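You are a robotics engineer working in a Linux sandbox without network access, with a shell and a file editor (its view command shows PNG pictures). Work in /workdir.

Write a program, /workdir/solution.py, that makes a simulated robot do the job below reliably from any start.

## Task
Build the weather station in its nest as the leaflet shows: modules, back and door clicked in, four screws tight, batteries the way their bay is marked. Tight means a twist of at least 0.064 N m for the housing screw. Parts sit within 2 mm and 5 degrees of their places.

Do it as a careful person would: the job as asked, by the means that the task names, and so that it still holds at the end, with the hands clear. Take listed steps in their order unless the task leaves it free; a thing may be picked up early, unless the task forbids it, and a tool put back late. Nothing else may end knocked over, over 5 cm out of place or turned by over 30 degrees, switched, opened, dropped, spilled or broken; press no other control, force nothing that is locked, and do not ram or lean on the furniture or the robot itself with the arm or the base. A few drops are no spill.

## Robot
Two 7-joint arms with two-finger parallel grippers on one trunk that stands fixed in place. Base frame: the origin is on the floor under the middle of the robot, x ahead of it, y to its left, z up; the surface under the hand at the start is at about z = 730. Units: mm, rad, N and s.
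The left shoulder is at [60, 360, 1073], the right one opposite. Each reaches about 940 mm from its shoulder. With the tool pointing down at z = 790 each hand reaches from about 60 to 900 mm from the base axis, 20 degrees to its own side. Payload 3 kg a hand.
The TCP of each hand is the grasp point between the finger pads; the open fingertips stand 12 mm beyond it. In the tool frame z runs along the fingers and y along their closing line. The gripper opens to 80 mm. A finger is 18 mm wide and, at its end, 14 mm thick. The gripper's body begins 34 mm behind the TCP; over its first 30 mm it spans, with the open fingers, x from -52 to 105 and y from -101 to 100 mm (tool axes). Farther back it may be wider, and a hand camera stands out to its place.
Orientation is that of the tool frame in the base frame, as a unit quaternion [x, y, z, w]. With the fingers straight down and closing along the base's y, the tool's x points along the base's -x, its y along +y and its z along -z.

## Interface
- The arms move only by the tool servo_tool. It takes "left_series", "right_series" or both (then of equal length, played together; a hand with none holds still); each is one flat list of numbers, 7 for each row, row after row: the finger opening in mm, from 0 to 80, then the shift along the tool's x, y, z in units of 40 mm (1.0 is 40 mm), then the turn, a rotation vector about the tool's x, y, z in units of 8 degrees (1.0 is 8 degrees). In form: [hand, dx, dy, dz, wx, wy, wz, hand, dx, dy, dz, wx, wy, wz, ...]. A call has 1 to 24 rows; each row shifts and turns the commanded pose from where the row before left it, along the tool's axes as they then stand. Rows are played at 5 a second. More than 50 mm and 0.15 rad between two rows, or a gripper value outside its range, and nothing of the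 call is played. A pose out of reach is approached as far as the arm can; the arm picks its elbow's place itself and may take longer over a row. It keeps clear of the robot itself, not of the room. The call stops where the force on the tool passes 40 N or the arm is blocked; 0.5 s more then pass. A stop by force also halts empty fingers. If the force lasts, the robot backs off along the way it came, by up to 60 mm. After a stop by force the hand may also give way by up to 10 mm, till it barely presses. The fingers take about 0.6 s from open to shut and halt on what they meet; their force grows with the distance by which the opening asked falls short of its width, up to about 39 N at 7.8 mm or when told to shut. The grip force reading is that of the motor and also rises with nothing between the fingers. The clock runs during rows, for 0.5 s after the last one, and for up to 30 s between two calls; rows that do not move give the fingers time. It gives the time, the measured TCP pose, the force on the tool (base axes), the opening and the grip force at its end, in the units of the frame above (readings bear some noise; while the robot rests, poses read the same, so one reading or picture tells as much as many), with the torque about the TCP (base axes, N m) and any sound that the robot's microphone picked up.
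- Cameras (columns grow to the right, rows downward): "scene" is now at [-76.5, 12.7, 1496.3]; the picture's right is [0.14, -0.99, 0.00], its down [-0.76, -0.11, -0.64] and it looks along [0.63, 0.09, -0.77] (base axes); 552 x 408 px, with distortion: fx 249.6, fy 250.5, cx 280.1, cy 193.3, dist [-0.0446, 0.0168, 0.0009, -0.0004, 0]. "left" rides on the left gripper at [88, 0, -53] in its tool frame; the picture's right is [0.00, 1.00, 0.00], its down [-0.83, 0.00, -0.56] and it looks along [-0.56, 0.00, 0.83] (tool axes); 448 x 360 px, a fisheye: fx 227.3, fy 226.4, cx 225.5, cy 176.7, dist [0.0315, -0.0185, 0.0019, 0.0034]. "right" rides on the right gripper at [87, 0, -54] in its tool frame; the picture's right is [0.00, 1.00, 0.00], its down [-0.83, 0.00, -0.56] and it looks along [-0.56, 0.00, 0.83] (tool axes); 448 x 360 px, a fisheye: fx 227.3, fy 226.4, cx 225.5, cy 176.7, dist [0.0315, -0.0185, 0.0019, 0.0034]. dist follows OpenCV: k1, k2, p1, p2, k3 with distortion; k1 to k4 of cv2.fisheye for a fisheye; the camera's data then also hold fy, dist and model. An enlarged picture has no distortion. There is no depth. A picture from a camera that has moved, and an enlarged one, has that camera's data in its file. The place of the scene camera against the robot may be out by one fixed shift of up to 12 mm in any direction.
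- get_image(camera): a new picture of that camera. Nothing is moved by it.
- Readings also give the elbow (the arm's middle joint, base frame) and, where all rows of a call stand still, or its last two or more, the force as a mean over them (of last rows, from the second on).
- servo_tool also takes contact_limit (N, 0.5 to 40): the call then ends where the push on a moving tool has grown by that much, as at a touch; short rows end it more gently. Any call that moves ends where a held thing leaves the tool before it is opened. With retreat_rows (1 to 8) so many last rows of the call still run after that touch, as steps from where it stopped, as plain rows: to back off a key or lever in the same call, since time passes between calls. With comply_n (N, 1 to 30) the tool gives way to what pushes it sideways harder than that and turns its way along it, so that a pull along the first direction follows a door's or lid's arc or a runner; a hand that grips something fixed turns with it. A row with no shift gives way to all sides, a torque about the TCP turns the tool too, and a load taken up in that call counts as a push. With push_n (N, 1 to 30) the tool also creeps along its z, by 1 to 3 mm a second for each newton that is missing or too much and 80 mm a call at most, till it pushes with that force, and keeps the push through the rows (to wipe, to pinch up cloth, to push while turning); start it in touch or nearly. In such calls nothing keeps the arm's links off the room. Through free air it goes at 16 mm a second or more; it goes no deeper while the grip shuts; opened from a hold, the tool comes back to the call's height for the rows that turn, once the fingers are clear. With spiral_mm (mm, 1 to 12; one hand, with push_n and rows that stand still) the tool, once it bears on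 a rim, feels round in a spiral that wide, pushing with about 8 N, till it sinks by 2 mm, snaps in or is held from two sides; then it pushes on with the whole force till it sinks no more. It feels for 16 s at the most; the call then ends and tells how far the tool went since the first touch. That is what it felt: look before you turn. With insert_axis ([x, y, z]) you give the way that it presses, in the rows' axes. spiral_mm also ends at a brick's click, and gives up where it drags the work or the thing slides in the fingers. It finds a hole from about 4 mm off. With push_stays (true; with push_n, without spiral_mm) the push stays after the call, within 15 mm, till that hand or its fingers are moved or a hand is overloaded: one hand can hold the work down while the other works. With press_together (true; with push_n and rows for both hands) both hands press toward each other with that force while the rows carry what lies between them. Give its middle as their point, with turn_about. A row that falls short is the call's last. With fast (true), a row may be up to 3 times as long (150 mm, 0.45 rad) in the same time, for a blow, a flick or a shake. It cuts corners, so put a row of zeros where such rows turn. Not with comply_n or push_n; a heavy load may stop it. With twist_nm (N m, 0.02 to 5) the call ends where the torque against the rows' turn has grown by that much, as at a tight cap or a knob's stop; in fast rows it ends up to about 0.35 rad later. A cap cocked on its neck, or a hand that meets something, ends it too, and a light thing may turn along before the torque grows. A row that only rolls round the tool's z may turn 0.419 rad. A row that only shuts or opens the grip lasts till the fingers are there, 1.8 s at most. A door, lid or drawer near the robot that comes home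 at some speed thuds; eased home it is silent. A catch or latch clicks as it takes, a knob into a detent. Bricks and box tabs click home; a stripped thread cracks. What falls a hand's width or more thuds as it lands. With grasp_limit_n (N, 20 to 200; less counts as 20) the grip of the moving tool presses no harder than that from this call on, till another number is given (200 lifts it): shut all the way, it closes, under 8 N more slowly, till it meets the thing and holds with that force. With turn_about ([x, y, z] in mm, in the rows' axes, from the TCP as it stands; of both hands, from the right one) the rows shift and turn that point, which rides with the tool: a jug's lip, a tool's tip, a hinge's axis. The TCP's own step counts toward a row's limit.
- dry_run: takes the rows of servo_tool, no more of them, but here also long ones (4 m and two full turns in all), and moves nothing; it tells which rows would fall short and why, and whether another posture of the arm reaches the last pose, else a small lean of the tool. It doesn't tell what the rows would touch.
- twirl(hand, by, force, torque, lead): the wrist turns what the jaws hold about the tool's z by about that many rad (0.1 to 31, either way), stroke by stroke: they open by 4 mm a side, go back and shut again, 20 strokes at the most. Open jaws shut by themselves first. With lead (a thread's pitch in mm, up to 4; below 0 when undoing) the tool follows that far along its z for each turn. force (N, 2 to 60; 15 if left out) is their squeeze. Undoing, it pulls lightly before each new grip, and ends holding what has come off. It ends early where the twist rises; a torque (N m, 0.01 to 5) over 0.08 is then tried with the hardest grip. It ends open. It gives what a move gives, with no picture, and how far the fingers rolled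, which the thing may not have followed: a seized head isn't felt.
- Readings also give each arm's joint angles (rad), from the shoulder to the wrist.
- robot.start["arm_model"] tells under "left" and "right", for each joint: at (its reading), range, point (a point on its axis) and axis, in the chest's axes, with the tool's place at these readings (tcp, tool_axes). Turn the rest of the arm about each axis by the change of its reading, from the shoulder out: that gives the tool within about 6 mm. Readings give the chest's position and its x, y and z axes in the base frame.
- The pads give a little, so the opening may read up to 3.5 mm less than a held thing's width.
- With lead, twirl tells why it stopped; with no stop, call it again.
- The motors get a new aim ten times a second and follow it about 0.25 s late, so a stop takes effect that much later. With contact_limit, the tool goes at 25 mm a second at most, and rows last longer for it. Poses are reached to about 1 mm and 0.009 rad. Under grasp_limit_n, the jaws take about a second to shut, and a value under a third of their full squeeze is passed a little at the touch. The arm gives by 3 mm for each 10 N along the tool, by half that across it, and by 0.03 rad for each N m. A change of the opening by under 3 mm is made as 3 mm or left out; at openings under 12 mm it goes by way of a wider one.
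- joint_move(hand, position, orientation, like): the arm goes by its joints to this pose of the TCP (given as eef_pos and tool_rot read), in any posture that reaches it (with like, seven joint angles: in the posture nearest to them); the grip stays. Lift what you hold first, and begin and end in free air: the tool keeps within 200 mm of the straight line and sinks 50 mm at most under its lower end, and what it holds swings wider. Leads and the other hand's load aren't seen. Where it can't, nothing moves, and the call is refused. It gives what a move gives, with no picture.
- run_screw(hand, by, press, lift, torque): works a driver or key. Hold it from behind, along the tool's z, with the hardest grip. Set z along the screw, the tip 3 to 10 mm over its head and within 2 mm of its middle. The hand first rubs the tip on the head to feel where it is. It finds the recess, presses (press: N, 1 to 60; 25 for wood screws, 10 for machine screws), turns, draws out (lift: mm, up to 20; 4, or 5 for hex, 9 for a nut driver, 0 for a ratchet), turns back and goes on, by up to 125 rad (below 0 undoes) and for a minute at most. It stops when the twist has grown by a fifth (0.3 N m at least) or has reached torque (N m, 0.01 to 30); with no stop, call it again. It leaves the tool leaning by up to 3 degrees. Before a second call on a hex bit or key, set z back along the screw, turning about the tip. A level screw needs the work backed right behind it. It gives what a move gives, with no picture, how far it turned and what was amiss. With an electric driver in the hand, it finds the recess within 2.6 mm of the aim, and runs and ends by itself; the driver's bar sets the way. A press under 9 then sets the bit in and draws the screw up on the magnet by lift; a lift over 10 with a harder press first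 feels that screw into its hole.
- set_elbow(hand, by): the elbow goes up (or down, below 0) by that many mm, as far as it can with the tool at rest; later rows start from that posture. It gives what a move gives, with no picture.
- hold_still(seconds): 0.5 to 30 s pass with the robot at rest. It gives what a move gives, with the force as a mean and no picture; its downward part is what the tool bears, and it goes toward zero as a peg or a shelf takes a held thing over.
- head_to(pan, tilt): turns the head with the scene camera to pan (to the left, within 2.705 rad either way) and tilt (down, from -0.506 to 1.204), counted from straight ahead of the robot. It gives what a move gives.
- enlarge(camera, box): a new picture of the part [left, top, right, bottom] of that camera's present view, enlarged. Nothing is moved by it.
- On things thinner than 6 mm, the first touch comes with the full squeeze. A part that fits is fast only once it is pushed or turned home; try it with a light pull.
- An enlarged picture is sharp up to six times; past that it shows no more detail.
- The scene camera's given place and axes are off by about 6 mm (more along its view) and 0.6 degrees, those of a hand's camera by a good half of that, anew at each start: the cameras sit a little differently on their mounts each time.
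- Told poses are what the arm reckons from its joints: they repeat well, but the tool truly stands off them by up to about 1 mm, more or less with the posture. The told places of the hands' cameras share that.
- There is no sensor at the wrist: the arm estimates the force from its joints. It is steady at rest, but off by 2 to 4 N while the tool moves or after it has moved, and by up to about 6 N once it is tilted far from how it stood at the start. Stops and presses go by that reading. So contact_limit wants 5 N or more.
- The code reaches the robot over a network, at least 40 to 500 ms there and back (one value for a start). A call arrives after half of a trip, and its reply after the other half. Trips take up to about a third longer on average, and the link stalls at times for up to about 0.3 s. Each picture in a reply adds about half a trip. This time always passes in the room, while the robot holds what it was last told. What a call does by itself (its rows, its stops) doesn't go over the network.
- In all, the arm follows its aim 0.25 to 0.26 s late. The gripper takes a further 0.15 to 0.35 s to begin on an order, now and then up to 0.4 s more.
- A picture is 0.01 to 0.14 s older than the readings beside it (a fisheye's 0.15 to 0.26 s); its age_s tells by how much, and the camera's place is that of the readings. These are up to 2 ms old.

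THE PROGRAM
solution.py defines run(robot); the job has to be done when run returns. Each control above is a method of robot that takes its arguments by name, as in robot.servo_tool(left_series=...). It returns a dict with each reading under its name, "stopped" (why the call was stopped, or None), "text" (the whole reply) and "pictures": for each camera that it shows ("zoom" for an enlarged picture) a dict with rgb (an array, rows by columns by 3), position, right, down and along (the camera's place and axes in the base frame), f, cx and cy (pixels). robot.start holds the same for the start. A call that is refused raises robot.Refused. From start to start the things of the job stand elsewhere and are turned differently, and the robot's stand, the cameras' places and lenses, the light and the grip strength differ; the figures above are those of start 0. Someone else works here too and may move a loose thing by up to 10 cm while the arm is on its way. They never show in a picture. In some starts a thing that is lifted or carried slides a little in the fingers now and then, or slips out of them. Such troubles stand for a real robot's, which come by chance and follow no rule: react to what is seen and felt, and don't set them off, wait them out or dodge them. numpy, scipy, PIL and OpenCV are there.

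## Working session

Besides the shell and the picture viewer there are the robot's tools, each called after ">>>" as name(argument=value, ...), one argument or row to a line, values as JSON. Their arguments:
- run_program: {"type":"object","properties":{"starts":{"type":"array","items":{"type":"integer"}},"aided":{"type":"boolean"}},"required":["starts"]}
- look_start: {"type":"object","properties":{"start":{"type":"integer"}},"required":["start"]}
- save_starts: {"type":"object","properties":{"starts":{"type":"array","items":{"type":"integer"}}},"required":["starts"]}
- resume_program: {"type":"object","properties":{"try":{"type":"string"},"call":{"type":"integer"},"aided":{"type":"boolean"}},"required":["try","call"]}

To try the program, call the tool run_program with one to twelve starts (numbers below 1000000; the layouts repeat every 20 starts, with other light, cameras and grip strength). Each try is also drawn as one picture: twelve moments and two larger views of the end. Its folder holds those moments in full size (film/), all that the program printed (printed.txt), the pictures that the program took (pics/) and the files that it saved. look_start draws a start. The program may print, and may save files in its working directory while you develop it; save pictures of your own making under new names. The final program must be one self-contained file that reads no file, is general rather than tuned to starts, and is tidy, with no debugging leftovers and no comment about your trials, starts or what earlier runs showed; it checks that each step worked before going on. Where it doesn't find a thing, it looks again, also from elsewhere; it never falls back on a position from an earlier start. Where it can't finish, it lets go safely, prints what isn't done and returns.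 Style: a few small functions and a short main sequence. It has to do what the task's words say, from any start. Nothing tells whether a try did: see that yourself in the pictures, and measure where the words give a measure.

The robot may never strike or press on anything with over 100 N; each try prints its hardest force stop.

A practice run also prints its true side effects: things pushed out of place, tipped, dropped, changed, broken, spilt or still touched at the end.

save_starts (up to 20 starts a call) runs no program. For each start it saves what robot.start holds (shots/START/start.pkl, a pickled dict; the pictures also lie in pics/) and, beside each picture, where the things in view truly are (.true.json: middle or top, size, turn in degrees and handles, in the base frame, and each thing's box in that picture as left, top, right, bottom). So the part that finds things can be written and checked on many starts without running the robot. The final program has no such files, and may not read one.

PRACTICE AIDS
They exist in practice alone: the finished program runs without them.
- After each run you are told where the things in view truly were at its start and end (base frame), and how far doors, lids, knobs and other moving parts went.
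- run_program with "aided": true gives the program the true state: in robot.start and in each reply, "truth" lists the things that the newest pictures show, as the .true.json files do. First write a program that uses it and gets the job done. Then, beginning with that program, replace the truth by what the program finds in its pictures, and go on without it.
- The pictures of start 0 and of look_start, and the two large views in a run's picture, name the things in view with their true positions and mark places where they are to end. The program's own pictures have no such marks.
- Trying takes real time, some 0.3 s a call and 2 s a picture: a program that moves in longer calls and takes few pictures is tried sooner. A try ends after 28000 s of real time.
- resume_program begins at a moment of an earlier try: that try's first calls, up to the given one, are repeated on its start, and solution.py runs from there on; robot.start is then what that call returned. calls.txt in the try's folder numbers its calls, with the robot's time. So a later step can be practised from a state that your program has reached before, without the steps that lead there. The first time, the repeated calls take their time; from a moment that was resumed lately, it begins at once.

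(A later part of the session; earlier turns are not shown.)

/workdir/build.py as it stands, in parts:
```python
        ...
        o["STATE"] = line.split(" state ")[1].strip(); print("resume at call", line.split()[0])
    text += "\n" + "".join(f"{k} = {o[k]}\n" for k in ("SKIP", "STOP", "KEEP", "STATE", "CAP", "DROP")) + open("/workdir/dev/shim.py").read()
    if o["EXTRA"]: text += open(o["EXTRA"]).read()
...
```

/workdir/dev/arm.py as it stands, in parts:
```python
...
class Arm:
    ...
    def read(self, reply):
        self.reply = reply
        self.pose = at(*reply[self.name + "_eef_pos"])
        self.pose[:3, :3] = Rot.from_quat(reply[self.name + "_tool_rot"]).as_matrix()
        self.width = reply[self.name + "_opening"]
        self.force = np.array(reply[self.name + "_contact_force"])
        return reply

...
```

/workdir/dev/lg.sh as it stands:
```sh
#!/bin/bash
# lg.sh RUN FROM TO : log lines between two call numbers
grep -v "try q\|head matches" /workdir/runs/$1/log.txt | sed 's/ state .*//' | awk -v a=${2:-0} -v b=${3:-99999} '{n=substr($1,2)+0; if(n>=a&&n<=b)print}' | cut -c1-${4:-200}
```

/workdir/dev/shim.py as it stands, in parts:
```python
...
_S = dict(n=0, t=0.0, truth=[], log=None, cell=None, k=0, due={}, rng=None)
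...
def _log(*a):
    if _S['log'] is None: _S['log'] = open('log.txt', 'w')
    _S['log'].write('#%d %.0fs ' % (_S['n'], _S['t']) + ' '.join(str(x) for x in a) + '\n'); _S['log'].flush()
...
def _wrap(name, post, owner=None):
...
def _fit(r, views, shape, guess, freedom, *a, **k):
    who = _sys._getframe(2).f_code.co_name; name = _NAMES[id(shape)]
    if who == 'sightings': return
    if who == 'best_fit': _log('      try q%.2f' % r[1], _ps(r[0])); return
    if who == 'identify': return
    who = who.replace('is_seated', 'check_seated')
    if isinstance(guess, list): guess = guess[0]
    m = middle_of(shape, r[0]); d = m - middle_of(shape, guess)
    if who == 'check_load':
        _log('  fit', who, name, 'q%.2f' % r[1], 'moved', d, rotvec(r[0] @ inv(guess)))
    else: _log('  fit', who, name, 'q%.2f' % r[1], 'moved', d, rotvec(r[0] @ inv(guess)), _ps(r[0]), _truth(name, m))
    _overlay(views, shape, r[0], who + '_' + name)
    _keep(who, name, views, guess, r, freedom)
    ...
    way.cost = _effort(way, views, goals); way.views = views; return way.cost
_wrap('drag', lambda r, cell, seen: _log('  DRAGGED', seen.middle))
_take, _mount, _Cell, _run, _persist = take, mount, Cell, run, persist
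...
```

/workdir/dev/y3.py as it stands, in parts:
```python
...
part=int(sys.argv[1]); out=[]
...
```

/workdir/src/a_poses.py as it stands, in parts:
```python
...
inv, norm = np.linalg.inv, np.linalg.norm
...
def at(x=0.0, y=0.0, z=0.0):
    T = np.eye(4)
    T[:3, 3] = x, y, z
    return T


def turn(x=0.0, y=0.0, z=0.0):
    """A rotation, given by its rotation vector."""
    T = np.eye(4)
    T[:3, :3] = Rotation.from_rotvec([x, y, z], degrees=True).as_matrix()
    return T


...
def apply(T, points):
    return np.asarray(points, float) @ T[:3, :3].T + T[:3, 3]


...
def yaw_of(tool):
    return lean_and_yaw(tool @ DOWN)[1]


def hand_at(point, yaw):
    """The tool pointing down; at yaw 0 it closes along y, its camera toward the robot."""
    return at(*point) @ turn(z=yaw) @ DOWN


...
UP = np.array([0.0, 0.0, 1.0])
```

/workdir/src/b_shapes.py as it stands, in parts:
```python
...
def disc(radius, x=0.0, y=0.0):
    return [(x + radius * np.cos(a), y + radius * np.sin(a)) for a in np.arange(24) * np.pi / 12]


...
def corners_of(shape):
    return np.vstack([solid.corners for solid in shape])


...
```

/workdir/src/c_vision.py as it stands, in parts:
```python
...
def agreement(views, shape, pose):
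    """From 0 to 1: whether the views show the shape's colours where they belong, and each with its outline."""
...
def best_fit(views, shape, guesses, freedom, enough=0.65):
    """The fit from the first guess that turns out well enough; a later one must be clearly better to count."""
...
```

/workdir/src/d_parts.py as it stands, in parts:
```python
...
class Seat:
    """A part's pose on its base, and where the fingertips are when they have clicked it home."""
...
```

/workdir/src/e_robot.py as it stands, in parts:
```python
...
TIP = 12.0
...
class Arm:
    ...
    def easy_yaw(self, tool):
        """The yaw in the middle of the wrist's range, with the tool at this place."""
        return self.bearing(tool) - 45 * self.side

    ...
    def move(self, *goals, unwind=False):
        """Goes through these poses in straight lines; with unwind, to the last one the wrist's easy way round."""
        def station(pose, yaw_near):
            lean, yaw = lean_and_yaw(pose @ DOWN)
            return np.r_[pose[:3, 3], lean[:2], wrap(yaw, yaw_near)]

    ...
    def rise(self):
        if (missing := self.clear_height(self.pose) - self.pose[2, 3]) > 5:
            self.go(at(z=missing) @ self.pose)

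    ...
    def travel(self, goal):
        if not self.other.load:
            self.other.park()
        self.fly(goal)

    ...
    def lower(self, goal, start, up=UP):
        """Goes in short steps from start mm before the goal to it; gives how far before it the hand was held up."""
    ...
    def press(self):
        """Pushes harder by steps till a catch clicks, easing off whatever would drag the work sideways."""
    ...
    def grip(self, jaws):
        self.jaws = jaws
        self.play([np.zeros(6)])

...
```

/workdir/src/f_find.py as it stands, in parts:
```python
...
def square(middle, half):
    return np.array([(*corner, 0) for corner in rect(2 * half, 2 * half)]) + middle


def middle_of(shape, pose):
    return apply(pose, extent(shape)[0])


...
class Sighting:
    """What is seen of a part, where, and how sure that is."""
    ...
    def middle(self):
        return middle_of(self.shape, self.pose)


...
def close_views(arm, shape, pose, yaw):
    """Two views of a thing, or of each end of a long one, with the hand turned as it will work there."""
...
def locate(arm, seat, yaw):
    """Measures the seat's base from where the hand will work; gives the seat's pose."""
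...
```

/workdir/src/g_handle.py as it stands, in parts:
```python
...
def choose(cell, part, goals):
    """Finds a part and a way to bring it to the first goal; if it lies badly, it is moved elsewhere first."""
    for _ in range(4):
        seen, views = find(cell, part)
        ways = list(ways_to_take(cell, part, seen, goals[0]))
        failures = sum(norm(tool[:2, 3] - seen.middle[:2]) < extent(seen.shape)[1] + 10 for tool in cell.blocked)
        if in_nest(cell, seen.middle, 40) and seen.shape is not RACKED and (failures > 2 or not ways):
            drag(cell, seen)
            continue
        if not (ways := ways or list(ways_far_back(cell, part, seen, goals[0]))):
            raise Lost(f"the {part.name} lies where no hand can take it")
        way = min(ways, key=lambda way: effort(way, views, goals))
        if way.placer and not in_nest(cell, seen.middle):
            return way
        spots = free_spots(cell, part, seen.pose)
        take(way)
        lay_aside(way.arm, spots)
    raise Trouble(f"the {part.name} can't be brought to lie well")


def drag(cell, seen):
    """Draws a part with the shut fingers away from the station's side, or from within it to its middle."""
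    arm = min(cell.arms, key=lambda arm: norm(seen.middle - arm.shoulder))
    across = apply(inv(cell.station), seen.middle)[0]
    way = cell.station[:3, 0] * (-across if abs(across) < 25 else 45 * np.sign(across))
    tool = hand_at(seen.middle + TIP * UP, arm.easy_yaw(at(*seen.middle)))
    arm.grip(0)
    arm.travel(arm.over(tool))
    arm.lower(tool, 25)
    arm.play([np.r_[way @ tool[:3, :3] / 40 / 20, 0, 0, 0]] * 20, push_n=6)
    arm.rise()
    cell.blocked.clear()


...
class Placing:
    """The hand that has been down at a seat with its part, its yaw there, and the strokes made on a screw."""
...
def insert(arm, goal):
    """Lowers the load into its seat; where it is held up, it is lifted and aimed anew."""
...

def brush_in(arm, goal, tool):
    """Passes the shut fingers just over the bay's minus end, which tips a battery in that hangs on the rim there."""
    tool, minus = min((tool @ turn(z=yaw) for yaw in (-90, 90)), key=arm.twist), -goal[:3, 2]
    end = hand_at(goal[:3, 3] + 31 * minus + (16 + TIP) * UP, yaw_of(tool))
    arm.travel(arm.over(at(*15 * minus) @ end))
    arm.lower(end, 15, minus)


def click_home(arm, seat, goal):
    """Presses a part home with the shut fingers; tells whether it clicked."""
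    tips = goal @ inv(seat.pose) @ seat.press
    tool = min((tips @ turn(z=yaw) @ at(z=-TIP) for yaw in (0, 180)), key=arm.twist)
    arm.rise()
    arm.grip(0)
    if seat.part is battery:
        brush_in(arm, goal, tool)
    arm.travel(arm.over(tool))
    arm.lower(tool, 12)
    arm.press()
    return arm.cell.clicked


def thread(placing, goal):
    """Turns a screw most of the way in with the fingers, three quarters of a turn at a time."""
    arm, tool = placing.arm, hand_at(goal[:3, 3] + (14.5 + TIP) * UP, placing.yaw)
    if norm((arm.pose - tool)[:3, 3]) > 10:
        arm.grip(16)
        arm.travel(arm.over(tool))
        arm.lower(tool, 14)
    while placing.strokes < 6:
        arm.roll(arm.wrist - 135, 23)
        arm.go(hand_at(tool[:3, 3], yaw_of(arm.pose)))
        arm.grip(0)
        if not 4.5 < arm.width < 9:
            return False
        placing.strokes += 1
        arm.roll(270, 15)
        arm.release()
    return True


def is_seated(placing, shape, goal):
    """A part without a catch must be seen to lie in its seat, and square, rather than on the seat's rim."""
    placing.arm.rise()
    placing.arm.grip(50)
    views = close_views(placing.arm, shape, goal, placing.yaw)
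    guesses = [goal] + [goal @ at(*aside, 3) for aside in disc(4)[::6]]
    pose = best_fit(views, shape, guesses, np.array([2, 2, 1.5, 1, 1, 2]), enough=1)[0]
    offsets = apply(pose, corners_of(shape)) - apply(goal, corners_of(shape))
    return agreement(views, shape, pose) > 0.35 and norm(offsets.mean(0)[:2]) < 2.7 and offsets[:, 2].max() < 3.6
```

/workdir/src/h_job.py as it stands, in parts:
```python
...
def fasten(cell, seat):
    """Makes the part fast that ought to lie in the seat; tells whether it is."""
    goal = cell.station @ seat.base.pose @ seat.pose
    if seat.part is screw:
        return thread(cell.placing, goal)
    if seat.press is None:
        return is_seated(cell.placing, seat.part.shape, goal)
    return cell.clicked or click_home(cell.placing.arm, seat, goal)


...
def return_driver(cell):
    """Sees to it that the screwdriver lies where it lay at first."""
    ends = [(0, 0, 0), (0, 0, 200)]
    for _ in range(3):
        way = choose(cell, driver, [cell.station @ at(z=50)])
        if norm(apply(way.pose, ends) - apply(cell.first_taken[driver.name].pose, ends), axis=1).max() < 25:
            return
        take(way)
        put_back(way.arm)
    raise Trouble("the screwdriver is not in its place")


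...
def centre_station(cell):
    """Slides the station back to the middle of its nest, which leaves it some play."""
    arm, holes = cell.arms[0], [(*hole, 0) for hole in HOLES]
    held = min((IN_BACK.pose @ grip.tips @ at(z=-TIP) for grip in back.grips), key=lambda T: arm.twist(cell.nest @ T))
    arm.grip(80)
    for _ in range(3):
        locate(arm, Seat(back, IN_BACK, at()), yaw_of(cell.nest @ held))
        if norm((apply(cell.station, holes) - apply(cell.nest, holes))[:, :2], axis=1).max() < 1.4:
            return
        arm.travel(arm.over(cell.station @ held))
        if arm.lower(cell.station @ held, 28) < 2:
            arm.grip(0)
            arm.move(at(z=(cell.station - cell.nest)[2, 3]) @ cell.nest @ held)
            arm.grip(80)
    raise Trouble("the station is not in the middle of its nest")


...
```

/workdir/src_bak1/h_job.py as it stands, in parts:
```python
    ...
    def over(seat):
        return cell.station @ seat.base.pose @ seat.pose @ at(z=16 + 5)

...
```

```bash
cd /workdir && rm -rf src_bak7 && cp -r src src_bak7 && cat dev/ed.py && python3 - <<'E'
import sys; sys.path.insert(0,'dev')
def sub(f,a,b):
    s=open(f).read(); assert s.count(a)==1,(f,a,s.count(a)); open(f,'w').write(s.replace(a,b))
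g='src/g_handle.py'
sub(g,'''            drag(cell, seen)
            continue
''','''            across = apply(inv(cell.station), seen.middle)[0]
            drag(cell, seen.middle, cell.station[:3, 0] * (-across if abs(across) < 25 else 45 * np.sign(across)))
            continue
''')
sub(g,'''    """Finds a part and a way to bring it to the first goal; if it lies badly, it is moved elsewhere first."""
''','''    """Finds a part and a way to bring it to the first goal; if it lies badly, it is moved elsewhere first.

    Where the fingers have no room, it is drawn away from the station's side, or from within it to its middle."""
''')
sub(g,'''def drag(cell, seen):
    """Draws a part with the shut fingers away from the station's side, or from within it to its middle."""
    arm = min(cell.arms, key=lambda arm: norm(seen.middle - arm.shoulder))
    across = apply(inv(cell.station), seen.middle)[0]
    way = cell.station[:3, 0] * (-across if abs(across) < 25 else 45 * np.sign(across))
    tool = hand_at(seen.middle + TIP * UP, arm.easy_yaw(at(*seen.middle)))
''','''def drag(cell, middle, shift):
    """Sets the shut fingers on the part that has its middle there, and draws it along."""
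    arm = min(cell.arms, key=lambda arm: norm(middle - arm.shoulder))
    tool = hand_at(middle + TIP * UP, arm.easy_yaw(at(*middle)))
''')
sub(g,"np.r_[way @ tool[:3, :3] / 40 / 20, 0, 0, 0]","np.r_[shift @ tool[:3, :3] / 40 / 20, 0, 0, 0]")
s=open(g).read()
i=s.index('def brush_in'); j=s.index('def thread')
s=s[:i]+'''def brush_in(arm, goal, tool):
    """Pushes a battery whose minus end hangs on the bay's rim along, the shut fingers passing just over the screws."""
    tool, minus = min((tool @ turn(z=yaw) for yaw in (-90, 90)), key=arm.twist), -goal[:3, 2]
    end = hand_at(goal[:3, 3] + 27 * minus + (15 + TIP) * UP, yaw_of(tool))
    arm.travel(arm.over(at(*20 * minus) @ end))
    arm.lower(end, 20, minus)
    arm.move(at(*8 * minus) @ arm.pose)


def click_home(arm, seat, goal):
    """Presses a part home with the shut fingers; tells whether it clicked."""
    tips = goal @ inv(seat.pose) @ seat.press
    tool = min((tips @ turn(z=yaw) @ at(z=-TIP) for yaw in (0, 180)), key=arm.twist)
    arm.rise()
    arm.grip(0)
    for _ in range(4):
        arm.travel(arm.over(tool))
        if arm.lower(tool, 16) < 8 or seat.part is not battery:
            arm.press()
            break
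        brush_in(arm, goal, tool)
    return arm.cell.clicked


'''+s[j:]
i=s.index('def is_seated')
s=s[:i]+'''def settle(placing, part, goal):
    """Tells whether a part without a catch is seen to lie in its seat, and square.

    A panel that hangs on the seat's rim can't be gripped there, so it is drawn toward the seat, and downhill."""
    arm, shape = placing.arm, part.shape
    for _ in range(6):
        arm.rise()
        arm.grip(50)
        views = close_views(arm, shape, goal, placing.yaw)
        guesses = [goal] + [goal @ at(*aside, 3) for aside in disc(4)[::6]]
        pose = best_fit(views, shape, guesses, np.array([2, 2, 1.5, 1, 1, 2]), enough=1)[0]
        offsets = apply(pose, corners_of(shape)) - apply(goal, corners_of(shape))
        seen, aside, slope = agreement(views, shape, pose) > 0.35, offsets.mean(0)[:2], pose[:2, 2]
        seated = norm(aside) < 2.7 and offsets[:, 2].max() < 3.6
        if seated or not seen or part not in (glass, backlight):
            return seen and seated
        drag(arm.cell, middle_of(shape, pose), np.r_[2.5 * slope / (norm(slope) + 0.01) - aside, 0])
    return False
'''
open(g,'w').write(s)
h='src/h_job.py'
sub(h,"return is_seated(cell.placing, seat.part.shape, goal)","return settle(cell.placing, seat.part, goal)")
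sub(h,'''    for _ in range(3):
        locate(arm, Seat(back''','''    for tolerance in (1.3, 1.5, 1.7, 1.9):
        locate(arm, Seat(back''')
sub(h,"axis=1).max() < 1.4:","axis=1).max() < tolerance:")
sub('dev/shim.py',"who.replace('is_seated', 'check_seated')","who.replace('settle', 'check_seated')")
sub('dev/shim.py',"lambda r, cell, seen: _log('  DRAGGED', seen.middle)","lambda r, cell, m, s: _log('  DRAGGED', m, s)")
E
grep -n "dataclass" -A1 src/d_parts.py; cat build.py
```

```text
def sub(f,a,b,n=1):
    f='/workdir/'+f; s=open(f).read(); assert s.count(a)>=1,(f,a); open(f,'w').write(s.replace(a,b) if n==0 else s.replace(a,b,n))
def between(f,a,b,new):
    f='/workdir/'+f; s=open(f).read(); i=s.index(a); j=s.index(b,i+1) if b else len(s); open(f,'w').write(s[:i]+new+s[j:])
3:@dataclass
4-class Grip:
--
37:@dataclass
38-class Part:
--
80:@dataclass
81-class Base:
--
87:@dataclass
88-class Seat:
"""build.py [dev [key=value ...]]"""
import glob, sys
text = "\n\n".join(open(f).read().rstrip("\n") + "\n" for f in sorted(glob.glob("/workdir/src/*.py")))
if len(sys.argv) > 1:
    o = dict(SKIP=0, STOP=99, KEEP=0, CAP=3600, DROP=0, STATE=None, FROM=None, EXTRA=None)
    o.update(a.split("=", 1) for a in sys.argv[2:])
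    if o["FROM"]:
        line = [l for l in open(f"/workdir/runs/{o['FROM']}/log.txt") if f" MOUNT {o['SKIP']} " in l][0]
        o["STATE"] = line.split(" state ")[1].strip(); print("resume at call", line.split()[0])
    text += "\n" + "".join(f"{k} = {o[k]}\n" for k in ("SKIP", "STOP", "KEEP", "STATE", "CAP", "DROP")) + open("/workdir/dev/shim.py").read()
    if o["EXTRA"]: text += open(o["EXTRA"]).read()
open("/workdir/solution.py", "w").write(text)
compile(text, "solution.py", "exec"); print(len(text.splitlines()), "lines")
```

```bash
cd /workdir && cat > dev/x_placed.py <<'E'

_place = place
def place(cell, seat):
    if _S.get('placed'): return _place(cell, seat)
    _S['placed'] = True
    goal = cell.station @ seat.base.pose @ seat.pose
    arm = min(cell.arms, key=lambda arm: norm((arm.pose - goal)[:2, 3]))
    cell.placing = Placing(arm, yaw_of(arm.pose)); cell.first_taken[seat.part.name] = None
    cell.last_seen[seat.part.name] = Sighting(seat.part.shape, goal, 1)
_wrap('brush_in', lambda r, arm, goal, tool: _log('  brushed'))
E
for r in 513 514 517 530; do grep -A2 "INJECTED shift" runs/065_start$r/log.txt | cut -c1-200; done; sed -n 144,149p runs/065_start518/calls.txt | cut -c1-150
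python3 build.py dev SKIP=0 STOP=1 CAP=500 FROM=065_start518 EXTRA=dev/x_placed.py
```

```text
#219 294s INJECTED shift
#231 308s       try q0.72 [568.1 142.1 754. ] lean[-2.4  0.4] yaw0.1
#231 308s       try q0.94 [568.3 136.  755.6] lean[-1.3  0.2] yaw-0.0
#219 250s INJECTED shift
#231 262s       try q0.77 [566.8  42.1 753.8] lean[-2.2 -0.5] yaw-0.1
#231 262s       try q0.97 [566.9  36.2 755.1] lean[-1.8  0. ] yaw-0.1
#219 268s INJECTED shift
#231 281s       try q0.76 [618.1 141.8 753.5] lean[-2.  -0.5] yaw0.4
#231 281s       try q0.98 [618.3 136.  754.7] lean[-1.8  0. ] yaw0.4
#219 317s INJECTED shift
#231 332s       try q0.74 [617.6 -58.6 753.9] lean[-1.9 -0.1] yaw-0.0
#231 332s       try q0.96 [617.8 -64.3 755.4] lean[-1.7 -0.1] yaw-0.0
144 170.4 s servo_tool
145 171.3 s servo_tool
146 172.3 s servo_tool
147 173.2 s servo_tool
148 174.5 s servo_tool
149 176.4 s servo_tool
resume at call #82
1858 lines
```

>>> resume_program(
  try="065_start518",
  call=146,
  aided=true,
)

```text
start 518: the program ran to its end; ended at 217 s after 38 calls; force stops 0; side effects: none; picture: runs/066_start518/film.png
truly, at the start (base frame, mm): display glass middle [566.0, 400.0, 747.0], turned -90.0 degrees; backlight panel middle [650.0, 400.0, 747.0], turned -90.0 degrees; speaker middle [664.0, -239.0, 745.0], turned 85.0 degrees; main board middle [768.0, -145.0, 752.0], turned -90.0 degrees; key block middle [673.0, -175.0, 749.0], turned -90.0 degrees; radio module middle [785.0, 50.0, 745.0], turned -94.0 degrees; pressure module middle [702.0, -107.0, 744.0], turned 115.0 degrees; station back housing middle [768.0, 405.0, 750.0], turned -90.0 degrees; battery door middle [583.0, -110.0, 749.0], turned -90.0 degrees; black and copper battery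 middle [633.0, -315.0, 737.0], turned 164.0 degrees; black and copper battery middle [558.0, -314.0, 737.0], turned -135.0 degrees; battery cradle middle [573.0, -215.0, 742.0], turned -90.0 degrees; screw rack middle [568.0, 200.0, 743.0], turned 0.0 degrees; cover rest middle [583.0, -110.0, 742.0], turned -90.0 degrees; glass rest middle [608.0, 400.0, 742.0], turned -90.0 degrees; cross screwdriver middle [518.0, 40.0, 753.0], turned -90.0 degrees
truly, at the end (base frame, mm): display glass middle [669.0, 141.0, 750.0], turned -90.0 degrees; backlight panel middle [650.0, 400.0, 747.0], turned -90.0 degrees; speaker middle [664.0, -239.0, 745.0], turned 85.0 degrees; main board middle [768.0, -145.0, 752.0], turned -90.0 degrees; key block middle [673.0, -175.0, 749.0], turned -90.0 degrees; radio module middle [785.0, 50.0, 745.0], turned -94.0 degrees; pressure module middle [702.0, -107.0, 744.0], turned 115.0 degrees; station back housing middle [768.0, 405.0, 750.0], turned -90.0 degrees; housing screw middle [568.0, 251.0, 750.0], turned -90.0 degrees; housing screw middle [568.0, 217.0, 750.0], turned -90.0 degrees; housing screw middle [568.0, 149.0, 750.0], turned -90.0 degrees; battery door middle [583.0, -110.0, 749.0], turned -90.0 degrees; black and copper battery middle [633.0, -315.0, 737.0], turned 164.0 degrees; black and copper battery middle [558.0, -314.0, 737.0], turned -135.0 degrees; glass rest middle [608.0, 400.0, 742.0], turned -90.0 degrees; battery cradle middle [573.0, -215.0, 742.0], turned -90.0 degrees
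#37 k1 Stopped, because dev stop. Not done: the inner parts and the back; the screws; the batteries and the door; centring it.
#38 k1 real 34 s, cpu 3 s, sim 217 s
```

```bash
cd /workdir && dev/lg.sh 066_start518 0 100 220; python3 build.py dev SKIP=1 STOP=2 CAP=700 FROM=065_start513 EXTRA=dev/x_placed.py
```

```text
#1 173s     head_to right  [377.3, -518.3, 948.7] F [-0.3, 1.1, 0.7] T [0.05, 0.05, -0.21] 
#5 175s MOUNT 0 display glass
#14 183s   fit check_seated GLASS q0.54 moved [-0.1 -2.6  4.8] [-3.   0.1  0.2] [667.7 136.4 753.3] lean[-3.   0.3] yaw0.1 TRUE d=[-0.3 -0.5 -0.2] yaw-90.0 tilt3
#26 198s   lower left left 2.1 err [ 0.7 -0.7  2.3] [0.  0.3 0.2] [668.4 135.8 769.1] lean[0.  0.3] yaw-65 F [-1.0, 0.4, 2.2]
#27 202s     servo_tool left 6 [669.0, 139.1, 764.0] F [-1.5, -1.4, 6.9] T [-0.06, -0.03, -0.01] 
#28 203s   DRAGGED [667.7 136.5 754.8] [0.2 4.6 0. ]
#37 212s   fit check_seated GLASS q0.60 moved [1.  1.  0.7] [ 0.  -0.1 -0.1] [668.7 140.1 749.2] lean[0.1 0.1] yaw-0.2 TRUE d=[-0.3 -0.9  0.7] yaw-90.0 tilt0
#37 212s PRINT Stopped, because dev stop. Not done: the inner parts and the back; the screws; the batteries and the door; centring it.
#38 217s PRINT real 34 s, cpu 3 s, sim 217 s
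resume at call #157
1858 lines
```

>>> resume_program(
  try="065_start513",
  call=221,
  aided=true,
)

```text
start 513: the program ran to its end; ended at 346 s after 37 calls; force stops 0; side effects: none; picture: runs/067_start513/film.png
truly, at the start (base frame, mm): display glass middle [466.0, 400.0, 747.0], turned -90.0 degrees; backlight panel middle [550.0, 400.0, 747.0], turned -90.0 degrees; speaker middle [564.0, -251.0, 745.0], turned 79.0 degrees; main board middle [668.0, -145.0, 752.0], turned -90.0 degrees; key block middle [547.0, -175.0, 749.0], turned 135.0 degrees; radio module middle [519.0, -298.0, 742.0], turned 132.0 degrees; pressure module middle [396.0, -207.0, 744.0], turned 173.0 degrees; station back housing middle [668.0, 405.0, 750.0], turned -90.0 degrees; housing screw middle [468.0, 251.0, 750.0], turned -90.0 degrees; housing screw middle [484.0, 103.0, 741.0], turned -123.0 degrees; housing screw middle [477.0, 59.0, 741.0], turned -79.0 degrees; housing screw middle [468.0, 149.0, 750.0], turned -90.0 degrees; battery door middle [483.0, -110.0, 749.0], turned -90.0 degrees; black and copper battery middle [415.0, -147.0, 745.0], turned 102.0 degrees; black and copper battery middle [594.0, -126.0, 745.0], turned 161.0 degrees; cover rest middle [483.0, -110.0, 742.0], turned -90.0 degrees
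truly, at the end (base frame, mm): display glass middle [569.0, 140.0, 750.0], turned -90.0 degrees; backlight panel middle [569.0, 141.0, 753.0], turned -90.0 degrees; speaker middle [564.0, -251.0, 745.0], turned 79.0 degrees; main board middle [668.0, -145.0, 752.0], turned -90.0 degrees; key block middle [547.0, -175.0, 749.0], turned 135.0 degrees; radio module middle [519.0, -298.0, 742.0], turned 132.0 degrees; pressure module middle [396.0, -207.0, 744.0], turned 173.0 degrees; station back housing middle [668.0, 405.0, 750.0], turned -90.0 degrees; housing screw middle [468.0, 251.0, 750.0], turned -90.0 degrees; housing screw middle [484.0, 103.0, 741.0], turned -123.0 degrees; housing screw middle [477.0, 59.0, 741.0], turned -79.0 degrees; housing screw middle [468.0, 149.0, 750.0], turned -90.0 degrees; battery door middle [483.0, -110.0, 749.0], turned -90.0 degrees; black and copper battery middle [415.0, -147.0, 745.0], turned 102.0 degrees; black and copper battery middle [594.0, -126.0, 745.0], turned 161.0 degrees; glass rest middle [508.0, 400.0, 742.0], turned -90.0 degrees
#36 k2 Stopped, because dev stop. Not done: the inner parts and the back; the screws; the batteries and the door; centring it.
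#37 k2 real 39 s, cpu 2 s, sim 346 s
```

```bash
cd /workdir && dev/lg.sh 067_start513 0 100 220; python3 build.py dev SKIP=12 STOP=13 CAP=2600 FROM=065_start526 EXTRA=dev/x_placed.py; sed -n 1387,1392p runs/065_start526/calls.txt
```

```text
#1 297s     head_to right  [383.7, -519.9, 949.9] F [-2.8, -0.4, 1.3] T [0.19, -0.25, 0.0] 
#5 300s MOUNT 1 backlight
#14 310s   fit check_seated BACKLIGHT q0.96 moved [ 0.8 -3.8  4. ] [-1.6  0.1 -0.1] [568.2 135.9 755.6] lean[-1.6  0.2] yaw-0.1 TRUE d=[-0.8 -0.2  1.1] yaw-90.0 tilt2
#25 325s   lower left left 1.0 err [-0.6 -0.3  1. ] [-0.2 -0.  -0.1] [567.6 135.5 770.1] lean[-0.2 -0. ] yaw-69 F [-2.6, 0.2, 2.4]
#26 330s     servo_tool left 6 [568.0, 140.2, 766.7] F [-1.2, -2.3, 6.8] T [0.11, -0.07, 0.06] 
#27 331s   DRAGGED [568.2 135.8 757.1] [-0.5  5.6  0. ]
#36 341s   fit check_seated BACKLIGHT q0.95 moved [0.8 1.  1.2] [ 0.4  0.1 -0.1] [568.2 140.7 752.8] lean[0.4 0.1] yaw-0.1 TRUE d=[-0.8 -0.5  1.3] yaw-90.0 tilt0
#36 341s PRINT Stopped, because dev stop. Not done: the inner parts and the back; the screws; the batteries and the door; centring it.
#37 346s PRINT real 39 s, cpu 2 s, sim 346 s
resume at call #1338
1858 lines
1387 2115.2 s servo_tool
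1388 2116.2 s servo_tool
1389 2117.1 s servo_tool
1390 2118.1 s servo_tool
1391 2119.3 s servo_tool
1392 2120.2 s servo_tool
```

```bash
cd /workdir && cat > dev/x_batt.py <<'E'

_slant = slant_in
def slant_in(arm, goal):
    _slant(arm, goal)
    if not _S.get('hung%d' % _S['k']):
        _S['hung%d' % _S['k']] = True; d = _S['rng'].uniform(2, 5); _log('INJECTED hang', d); arm.move(at(*-goal[:3, 2] * d) @ arm.pose)
_wrap('brush_in', lambda r, arm, goal, tool: _log('  brushed'))
HOUSING_SEATS = HOUSING_SEATS[-1:]
def fit_screws(cell): pass
E
python3 build.py dev CAP=1100 EXTRA=dev/x_batt.py
```

```text
1857 lines
```

>>> run_program(
  starts=[521,526,513,517,530],
  aided=true,
)

```text
start 521: the program ran to its end; ended at 1101 s after 740 calls; force stops 0; side effects: wx cell2 is still touched; picture: runs/068_start521/film.png
truly, at the start (base frame, mm): display glass middle [516.0, 350.0, 747.0], turned -90.0 degrees; backlight panel middle [600.0, 350.0, 747.0], turned -90.0 degrees; speaker middle [590.0, -265.0, 745.0], turned 125.0 degrees; main board middle [718.0, -195.0, 752.0], turned -90.0 degrees; key block middle [623.0, -225.0, 749.0], turned -90.0 degrees; radio module middle [516.0, -68.0, 745.0], turned 117.0 degrees; pressure module middle [794.0, -195.0, 737.0], turned 163.0 degrees; station back housing middle [718.0, 355.0, 750.0], turned -90.0 degrees; battery door middle [533.0, -160.0, 749.0], turned -90.0 degrees; black and copper battery middle [603.0, -329.0, 745.0], turned 155.0 degrees; black and copper battery middle [725.0, -62.0, 745.0], turned 65.0 degrees; battery cradle middle [523.0, -265.0, 742.0], turned -90.0 degrees; cover rest middle [533.0, -160.0, 742.0], turned -90.0 degrees; screw rack middle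 [518.0, 150.0, 743.0], turned 0.0 degrees; glass rest middle [558.0, 350.0, 742.0], turned -90.0 degrees; cross screwdriver middle [468.0, -10.0, 753.0], turned -90.0 degrees
truly, at the end (base frame, mm): display glass middle [516.0, 350.0, 747.0], turned -90.0 degrees; backlight panel middle [600.0, 350.0, 747.0], turned -90.0 degrees; speaker middle [590.0, -265.0, 745.0], turned 125.0 degrees; main board middle [718.0, -195.0, 752.0], turned -90.0 degrees; key block middle [623.0, -225.0, 749.0], turned -90.0 degrees; radio module middle [516.0, -68.0, 745.0], turned 117.0 degrees; pressure module middle [794.0, -195.0, 737.0], turned 163.0 degrees; station back housing middle [618.0, 75.0, 768.0], turned -90.0 degrees; housing screw middle [518.0, 201.0, 750.0], turned -90.0 degrees; housing screw middle [518.0, 167.0, 750.0], turned -90.0 degrees; housing screw middle [545.0, 82.0, 741.0], turned 90.0 degrees; battery door middle [533.0, -160.0, 749.0], turned -90.0 degrees; black and copper battery middle [617.0, 142.0, 777.0], turned -111.0 degrees; black and copper battery middle [610.0, 143.0, 803.0], turned -105.0 degrees; station front housing middle [618.0, 75.0, 761.0], turned -90.0 degrees; assembly nest middle [619.0, 75.0, 746.0], turned -90.0 degrees
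#204 k1 Trying again: the right hand was stopped: stopped in row 17 (right hand): the held thing left the tool; the commanded pose is now the measured one.
#313 k1 Trying again: the battery has slid in the fingers.
#357 k1 Trying again: the battery is not fast in its seat.
#441 k1 Trying again: the battery has slid in the fingers.
#488 k1 Trying again: the battery is not fast in its seat.
#657 k1 Trying again: the battery does not go in.
#687 k1 Trying again: the battery is not fast in its seat.
#741 k1 dev cap
#741 k1 real 995 s, cpu 49 s, sim 1101 s

start 526: the program ran to its end; ended at 1103 s after 920 calls; force stops 0; side effects: none; picture: runs/068_start526/film.png
truly, at the start (base frame, mm): display glass middle [516.0, 250.0, 747.0], turned -90.0 degrees; backlight panel middle [600.0, 250.0, 747.0], turned -90.0 degrees; speaker middle [646.0, -362.0, 745.0], turned 107.0 degrees; main board middle [718.0, -295.0, 752.0], turned -90.0 degrees; key block middle [602.0, -357.0, 749.0], turned -32.0 degrees; radio module middle [785.0, -270.0, 743.0], turned 140.0 degrees; pressure module middle [430.0, -394.0, 744.0], turned 147.0 degrees; station back housing middle [718.0, 255.0, 750.0], turned -90.0 degrees; housing screw middle [509.0, -146.0, 741.0], turned 136.0 degrees; housing screw middle [535.0, -136.0, 741.0], turned -154.0 degrees; housing screw middle [507.0, -70.0, 741.0], turned -119.0 degrees; battery door middle [533.0, -260.0, 749.0], turned -90.0 degrees; black and copper battery middle [734.0, -152.0, 745.0], turned -158.0 degrees; black and copper battery middle [577.0, -465.0, 737.0], turned 128.0 degrees; battery cradle middle [523.0, -365.0, 742.0], turned -90.0 degrees; screw rack middle [518.0, 50.0, 743.0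], turned 0.0 degrees
truly, at the end (base frame, mm): display glass middle [516.0, 250.0, 747.0], turned -90.0 degrees; backlight panel middle [600.0, 250.0, 747.0], turned -90.0 degrees; speaker middle [646.0, -362.0, 745.0], turned 107.0 degrees; main board middle [718.0, -295.0, 752.0], turned -90.0 degrees; key block middle [602.0, -357.0, 749.0], turned -32.0 degrees; radio module middle [785.0, -270.0, 743.0], turned 142.0 degrees; pressure module middle [430.0, -394.0, 744.0], turned 147.0 degrees; station back housing middle [613.0, -28.0, 768.0], turned -88.0 degrees; housing screw middle [509.0, -146.0, 741.0], turned 136.0 degrees; housing screw middle [535.0, -136.0, 741.0], turned -154.0 degrees; housing screw middle [507.0, -70.0, 741.0], turned -119.0 degrees; battery door middle [533.0, -260.0, 749.0], turned -90.0 degrees; black and copper battery middle [620.0, 39.0, 777.0], turned -90.0 degrees; black and copper battery middle [461.0, 143.0, 745.0], turned -73.0 degrees; station front housing middle [613.0, -28.0, 761.0], turned -88.0 degrees; assembly nest middle [613.0, -29.0, 746.0], turned -88.0 degrees
#280 k1 Trying again: the battery is not fast in its seat.
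#295 k1 Trying again: the battery is no longer where it was.
#481 k1 Trying again: the battery does not go in.
#528 k1 Trying again: the battery is not fast in its seat.
#692 k1 Trying again: the battery does not go in.
#724 k1 Trying again: the battery is not fast in its seat.
#881 k1 Trying again: the battery does not go in.
#911 k1 Trying again: the battery is not fast in its seat.
#921 k1 dev cap
#921 k1 real 1085 s, cpu 46 s, sim 1103 s

start 513: the program ran to its end; ended at 1101 s after 781 calls; force stops 0; side effects: wx cell1 is still touched; picture: runs/068_start513/film.png
truly, at the start (base frame, mm): display glass middle [466.0, 400.0, 747.0], turned -90.0 degrees; backlight panel middle [550.0, 400.0, 747.0], turned -90.0 degrees; speaker middle [564.0, -251.0, 745.0], turned 79.0 degrees; main board middle [668.0, -145.0, 752.0], turned -90.0 degrees; key block middle [547.0, -175.0, 749.0], turned 135.0 degrees; radio module middle [519.0, -298.0, 742.0], turned 132.0 degrees; pressure module middle [396.0, -207.0, 744.0], turned 173.0 degrees; station back housing middle [668.0, 405.0, 750.0], turned -90.0 degrees; housing screw middle [468.0, 251.0, 750.0], turned -90.0 degrees; housing screw middle [484.0, 103.0, 741.0], turned -123.0 degrees; housing screw middle [477.0, 59.0, 741.0], turned -79.0 degrees; housing screw middle [468.0, 149.0, 750.0], turned -90.0 degrees; battery door middle [483.0, -110.0, 749.0], turned -90.0 degrees; black and copper battery middle [415.0, -147.0, 745.0], turned 102.0 degrees; black and copper battery middle [594.0, -126.0, 745.0], turned 161.0 degrees; cover rest middle [483.0, -110.0, 742.0], turned -90.0 degrees
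truly, at the end (base frame, mm): display glass middle [466.0, 400.0, 747.0], turned -90.0 degrees; backlight panel middle [550.0, 400.0, 747.0], turned -90.0 degrees; speaker middle [564.0, -251.0, 745.0], turned 79.0 degrees; main board middle [668.0, -145.0, 752.0], turned -90.0 degrees; key block middle [547.0, -175.0, 749.0], turned 134.0 degrees; radio module middle [519.0, -298.0, 742.0], turned 132.0 degrees; pressure module middle [396.0, -207.0, 744.0], turned 172.0 degrees; station back housing middle [568.0, 117.0, 768.0], turned -90.0 degrees; battery door middle [483.0, -110.0, 749.0], turned -90.0 degrees; black and copper battery middle [558.0, 187.0, 796.0], turned -89.0 degrees; black and copper battery middle [576.0, 184.0, 777.0], turned -88.0 degrees; station front housing middle [568.0, 117.0, 761.0], turned -90.0 degrees; assembly nest middle [568.0, 116.0, 746.0], turned -90.0 degrees; light blue kit board middle [548.0, 125.0, 734.0], turned -90.0 degrees; screw rack middle [468.0, 200.0, 743.0], turned 0.0 degrees; cross screwdriver middle [418.0, 40.0, 753.0], turned -90.0 degrees
#278 k1 Trying again: the battery is not fast in its seat.
#431 k1 Trying again: the battery has slid in the fingers.
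#476 k1 Trying again: the battery is not fast in its seat.
#632 k1 Trying again: the battery does not go in.
#662 k1 Trying again: the battery is not fast in its seat.
#782 k1 dev cap
#782 k1 real 1027 s, cpu 47 s, sim 1101 s

start 517: the program ran to its end; ended at 719 s after 528 calls; force stops 0; side effects: none; picture: runs/068_start517/film.png
truly, at the start (base frame, mm): display glass middle [516.0, 400.0, 747.0], turned -90.0 degrees; backlight panel middle [600.0, 400.0, 747.0], turned -90.0 degrees; speaker middle [623.0, -235.0, 745.0], turned -90.0 degrees; main board middle [718.0, -145.0, 752.0], turned -90.0 degrees; key block middle [603.0, -191.0, 749.0], turned -126.0 degrees; radio module middle [724.0, 158.0, 745.0], turned 54.0 degrees; pressure module middle [547.0, -29.0, 744.0], turned -121.0 degrees; station back housing middle [718.0, 405.0, 750.0], turned -90.0 degrees; housing screw middle [516.0, 54.0, 741.0], turned -67.0 degrees; housing screw middle [544.0, 207.0, 741.0], turned -92.0 degrees; housing screw middle [518.0, 183.0, 750.0], turned -90.0 degrees; housing screw middle [538.0, 59.0, 741.0], turned 81.0 degrees; battery door middle [533.0, -110.0, 749.0], turned -90.0 degrees; black and copper battery middle [466.0, -246.0, 745.0], turned 132.0 degrees; black and copper battery middle [465.0, -142.0, 745.0], turned 109.0 degrees; battery cradle middle [523.0, -215.0, 742.0], turned -90.0 degrees
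truly, at the end (base frame, mm): display glass middle [516.0, 400.0, 747.0], turned -90.0 degrees; backlight panel middle [600.0, 400.0, 747.0], turned -90.0 degrees; speaker middle [623.0, -235.0, 745.0], turned -90.0 degrees; main board middle [718.0, -145.0, 752.0], turned -90.0 degrees; key block middle [603.0, -191.0, 749.0], turned -126.0 degrees; radio module middle [724.0, 158.0, 745.0], turned 54.0 degrees; pressure module middle [547.0, -29.0, 744.0], turned -121.0 degrees; station back housing middle [617.0, 126.0, 768.0], turned -90.0 degrees; housing screw middle [538.0, 59.0, 741.0], turned 81.0 degrees; battery door middle [533.0, -110.0, 749.0], turned -90.0 degrees; black and copper battery middle [623.0, 197.0, 778.0], turned -82.0 degrees; black and copper battery middle [465.0, -142.0, 745.0], turned 109.0 degrees; glass rest middle [558.0, 400.0, 742.0], turned -90.0 degrees; shield roof middle [695.0, 598.0, 738.0], turned -90.0 degrees; battery cradle middle [523.0, -215.0, 742.0], turned -90.0 degrees; blue plug middle [674.0, -350.0, 736.0], turned 0.0 degrees
#230 k1 Trying again: the right hand fell short of its aim.
#245 k1 Trying again: the right hand fell short of its aim.
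#257 k1 Trying again: the right hand fell short of its aim.
#270 k1 Trying again: the right hand fell short of its aim.
#283 k1 Trying again: the right hand fell short of its aim.
#296 k1 Trying again: the right hand fell short of its aim.
#309 k1 Trying again: the right hand fell short of its aim.
#322 k1 Trying again: the right hand fell short of its aim.
#335 k1 Trying again: the right hand fell short of its aim.
#348 k1 Trying again: the right hand fell short of its aim.
#361 k1 Trying again: the right hand fell short of its aim.
#374 k1 Trying again: the right hand fell short of its aim.
#387 k1 Trying again: the right hand fell short of its aim.
#403 k1 Trying again: the battery is not fast in its seat.
#430 k1 Trying again: the fingers have no room at the battery.
#455 k1 Trying again: the fingers have no room at the battery.
#480 k1 Trying again: the fingers have no room at the battery.
#526 k1 Trying again: the fingers have no room at the battery.
#526 k1 Stopped, because it went wrong again and again. Not done: the batteries and the door; centring it.
#528 k1 real 581 s, cpu 37 s, sim 719 s

start 530: the program ran to its end; ended at 1100 s after 708 calls; force stops 0; side effects: wx cell2 on the floor; picture: runs/068_start530/film.png
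truly, at the start (base frame, mm): display glass middle [516.0, 200.0, 747.0], turned -90.0 degrees; backlight panel middle [600.0, 200.0, 747.0], turned -90.0 degrees; speaker middle [638.0, -421.0, 745.0], turned 41.0 degrees; main board middle [718.0, -345.0, 752.0], turned -90.0 degrees; key block middle [623.0, -375.0, 749.0], turned -90.0 degrees; radio module middle [640.0, -478.0, 745.0], turned 89.0 degrees; pressure module middle [735.0, -178.0, 744.0], turned -56.0 degrees; station back housing middle [718.0, 205.0, 750.0], turned -90.0 degrees; housing screw middle [518.0, 51.0, 750.0], turned -90.0 degrees; housing screw middle [529.0, -196.0, 741.0], turned -114.0 degrees; housing screw middle [518.0, -17.0, 750.0], turned -90.0 degrees; housing screw middle [539.0, -103.0, 741.0], turned -126.0 degrees; battery door middle [533.0, -310.0, 749.0], turned -90.0 degrees; black and copper battery middle [455.0, -294.0, 745.0], turned 8.0 degrees; black and copper battery middle [583.0, -474.0, 745.0], turned 163.0 degrees; station front housing middle [618.0, -75.0, 761.0], turned -90.0 degrees
truly, at the end (base frame, mm): display glass middle [516.0, 200.0, 747.0], turned -90.0 degrees; backlight panel middle [600.0, 200.0, 747.0], turned -90.0 degrees; speaker middle [638.0, -421.0, 745.0], turned 41.0 degrees; main board middle [718.0, -345.0, 752.0], turned -90.0 degrees; key block middle [623.0, -375.0, 749.0], turned -90.0 degrees; radio module middle [640.0, -478.0, 745.0], turned 89.0 degrees; pressure module middle [735.0, -178.0, 744.0], turned -56.0 degrees; station back housing middle [619.0, -75.0, 768.0], turned -90.0 degrees; housing screw middle [518.0, 51.0, 750.0], turned -90.0 degrees; housing screw middle [528.0, -196.0, 741.0], turned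 -169.0 degrees; housing screw middle [518.0, -17.0, 750.0], turned -90.0 degrees; housing screw middle [539.0, -103.0, 741.0], turned -71.0 degrees; battery door middle [533.0, -310.0, 749.0], turned -90.0 degrees; black and copper battery middle [618.0, -8.0, 777.0], turned -67.0 degrees; black and copper battery middle [401.0, 31.0, 7.0], turned -88.0 degrees; solar cell middle [828.0, 400.0, 735.0], turned -90.0 degrees
#282 k1 Trying again: the battery is not fast in its seat.
#449 k1 Trying again: the battery does not go in.
#510 k1 Trying again: the battery is not fast in its seat.
#622 k1 Trying again: the fingers have no room at the battery.
#647 k1 Trying again: the fingers have no room at the battery.
#673 k1 Trying again: the fingers have no room at the battery.
#709 k1 dev cap
#709 k1 real 923 s, cpu 94 s, sim 1100 s
```

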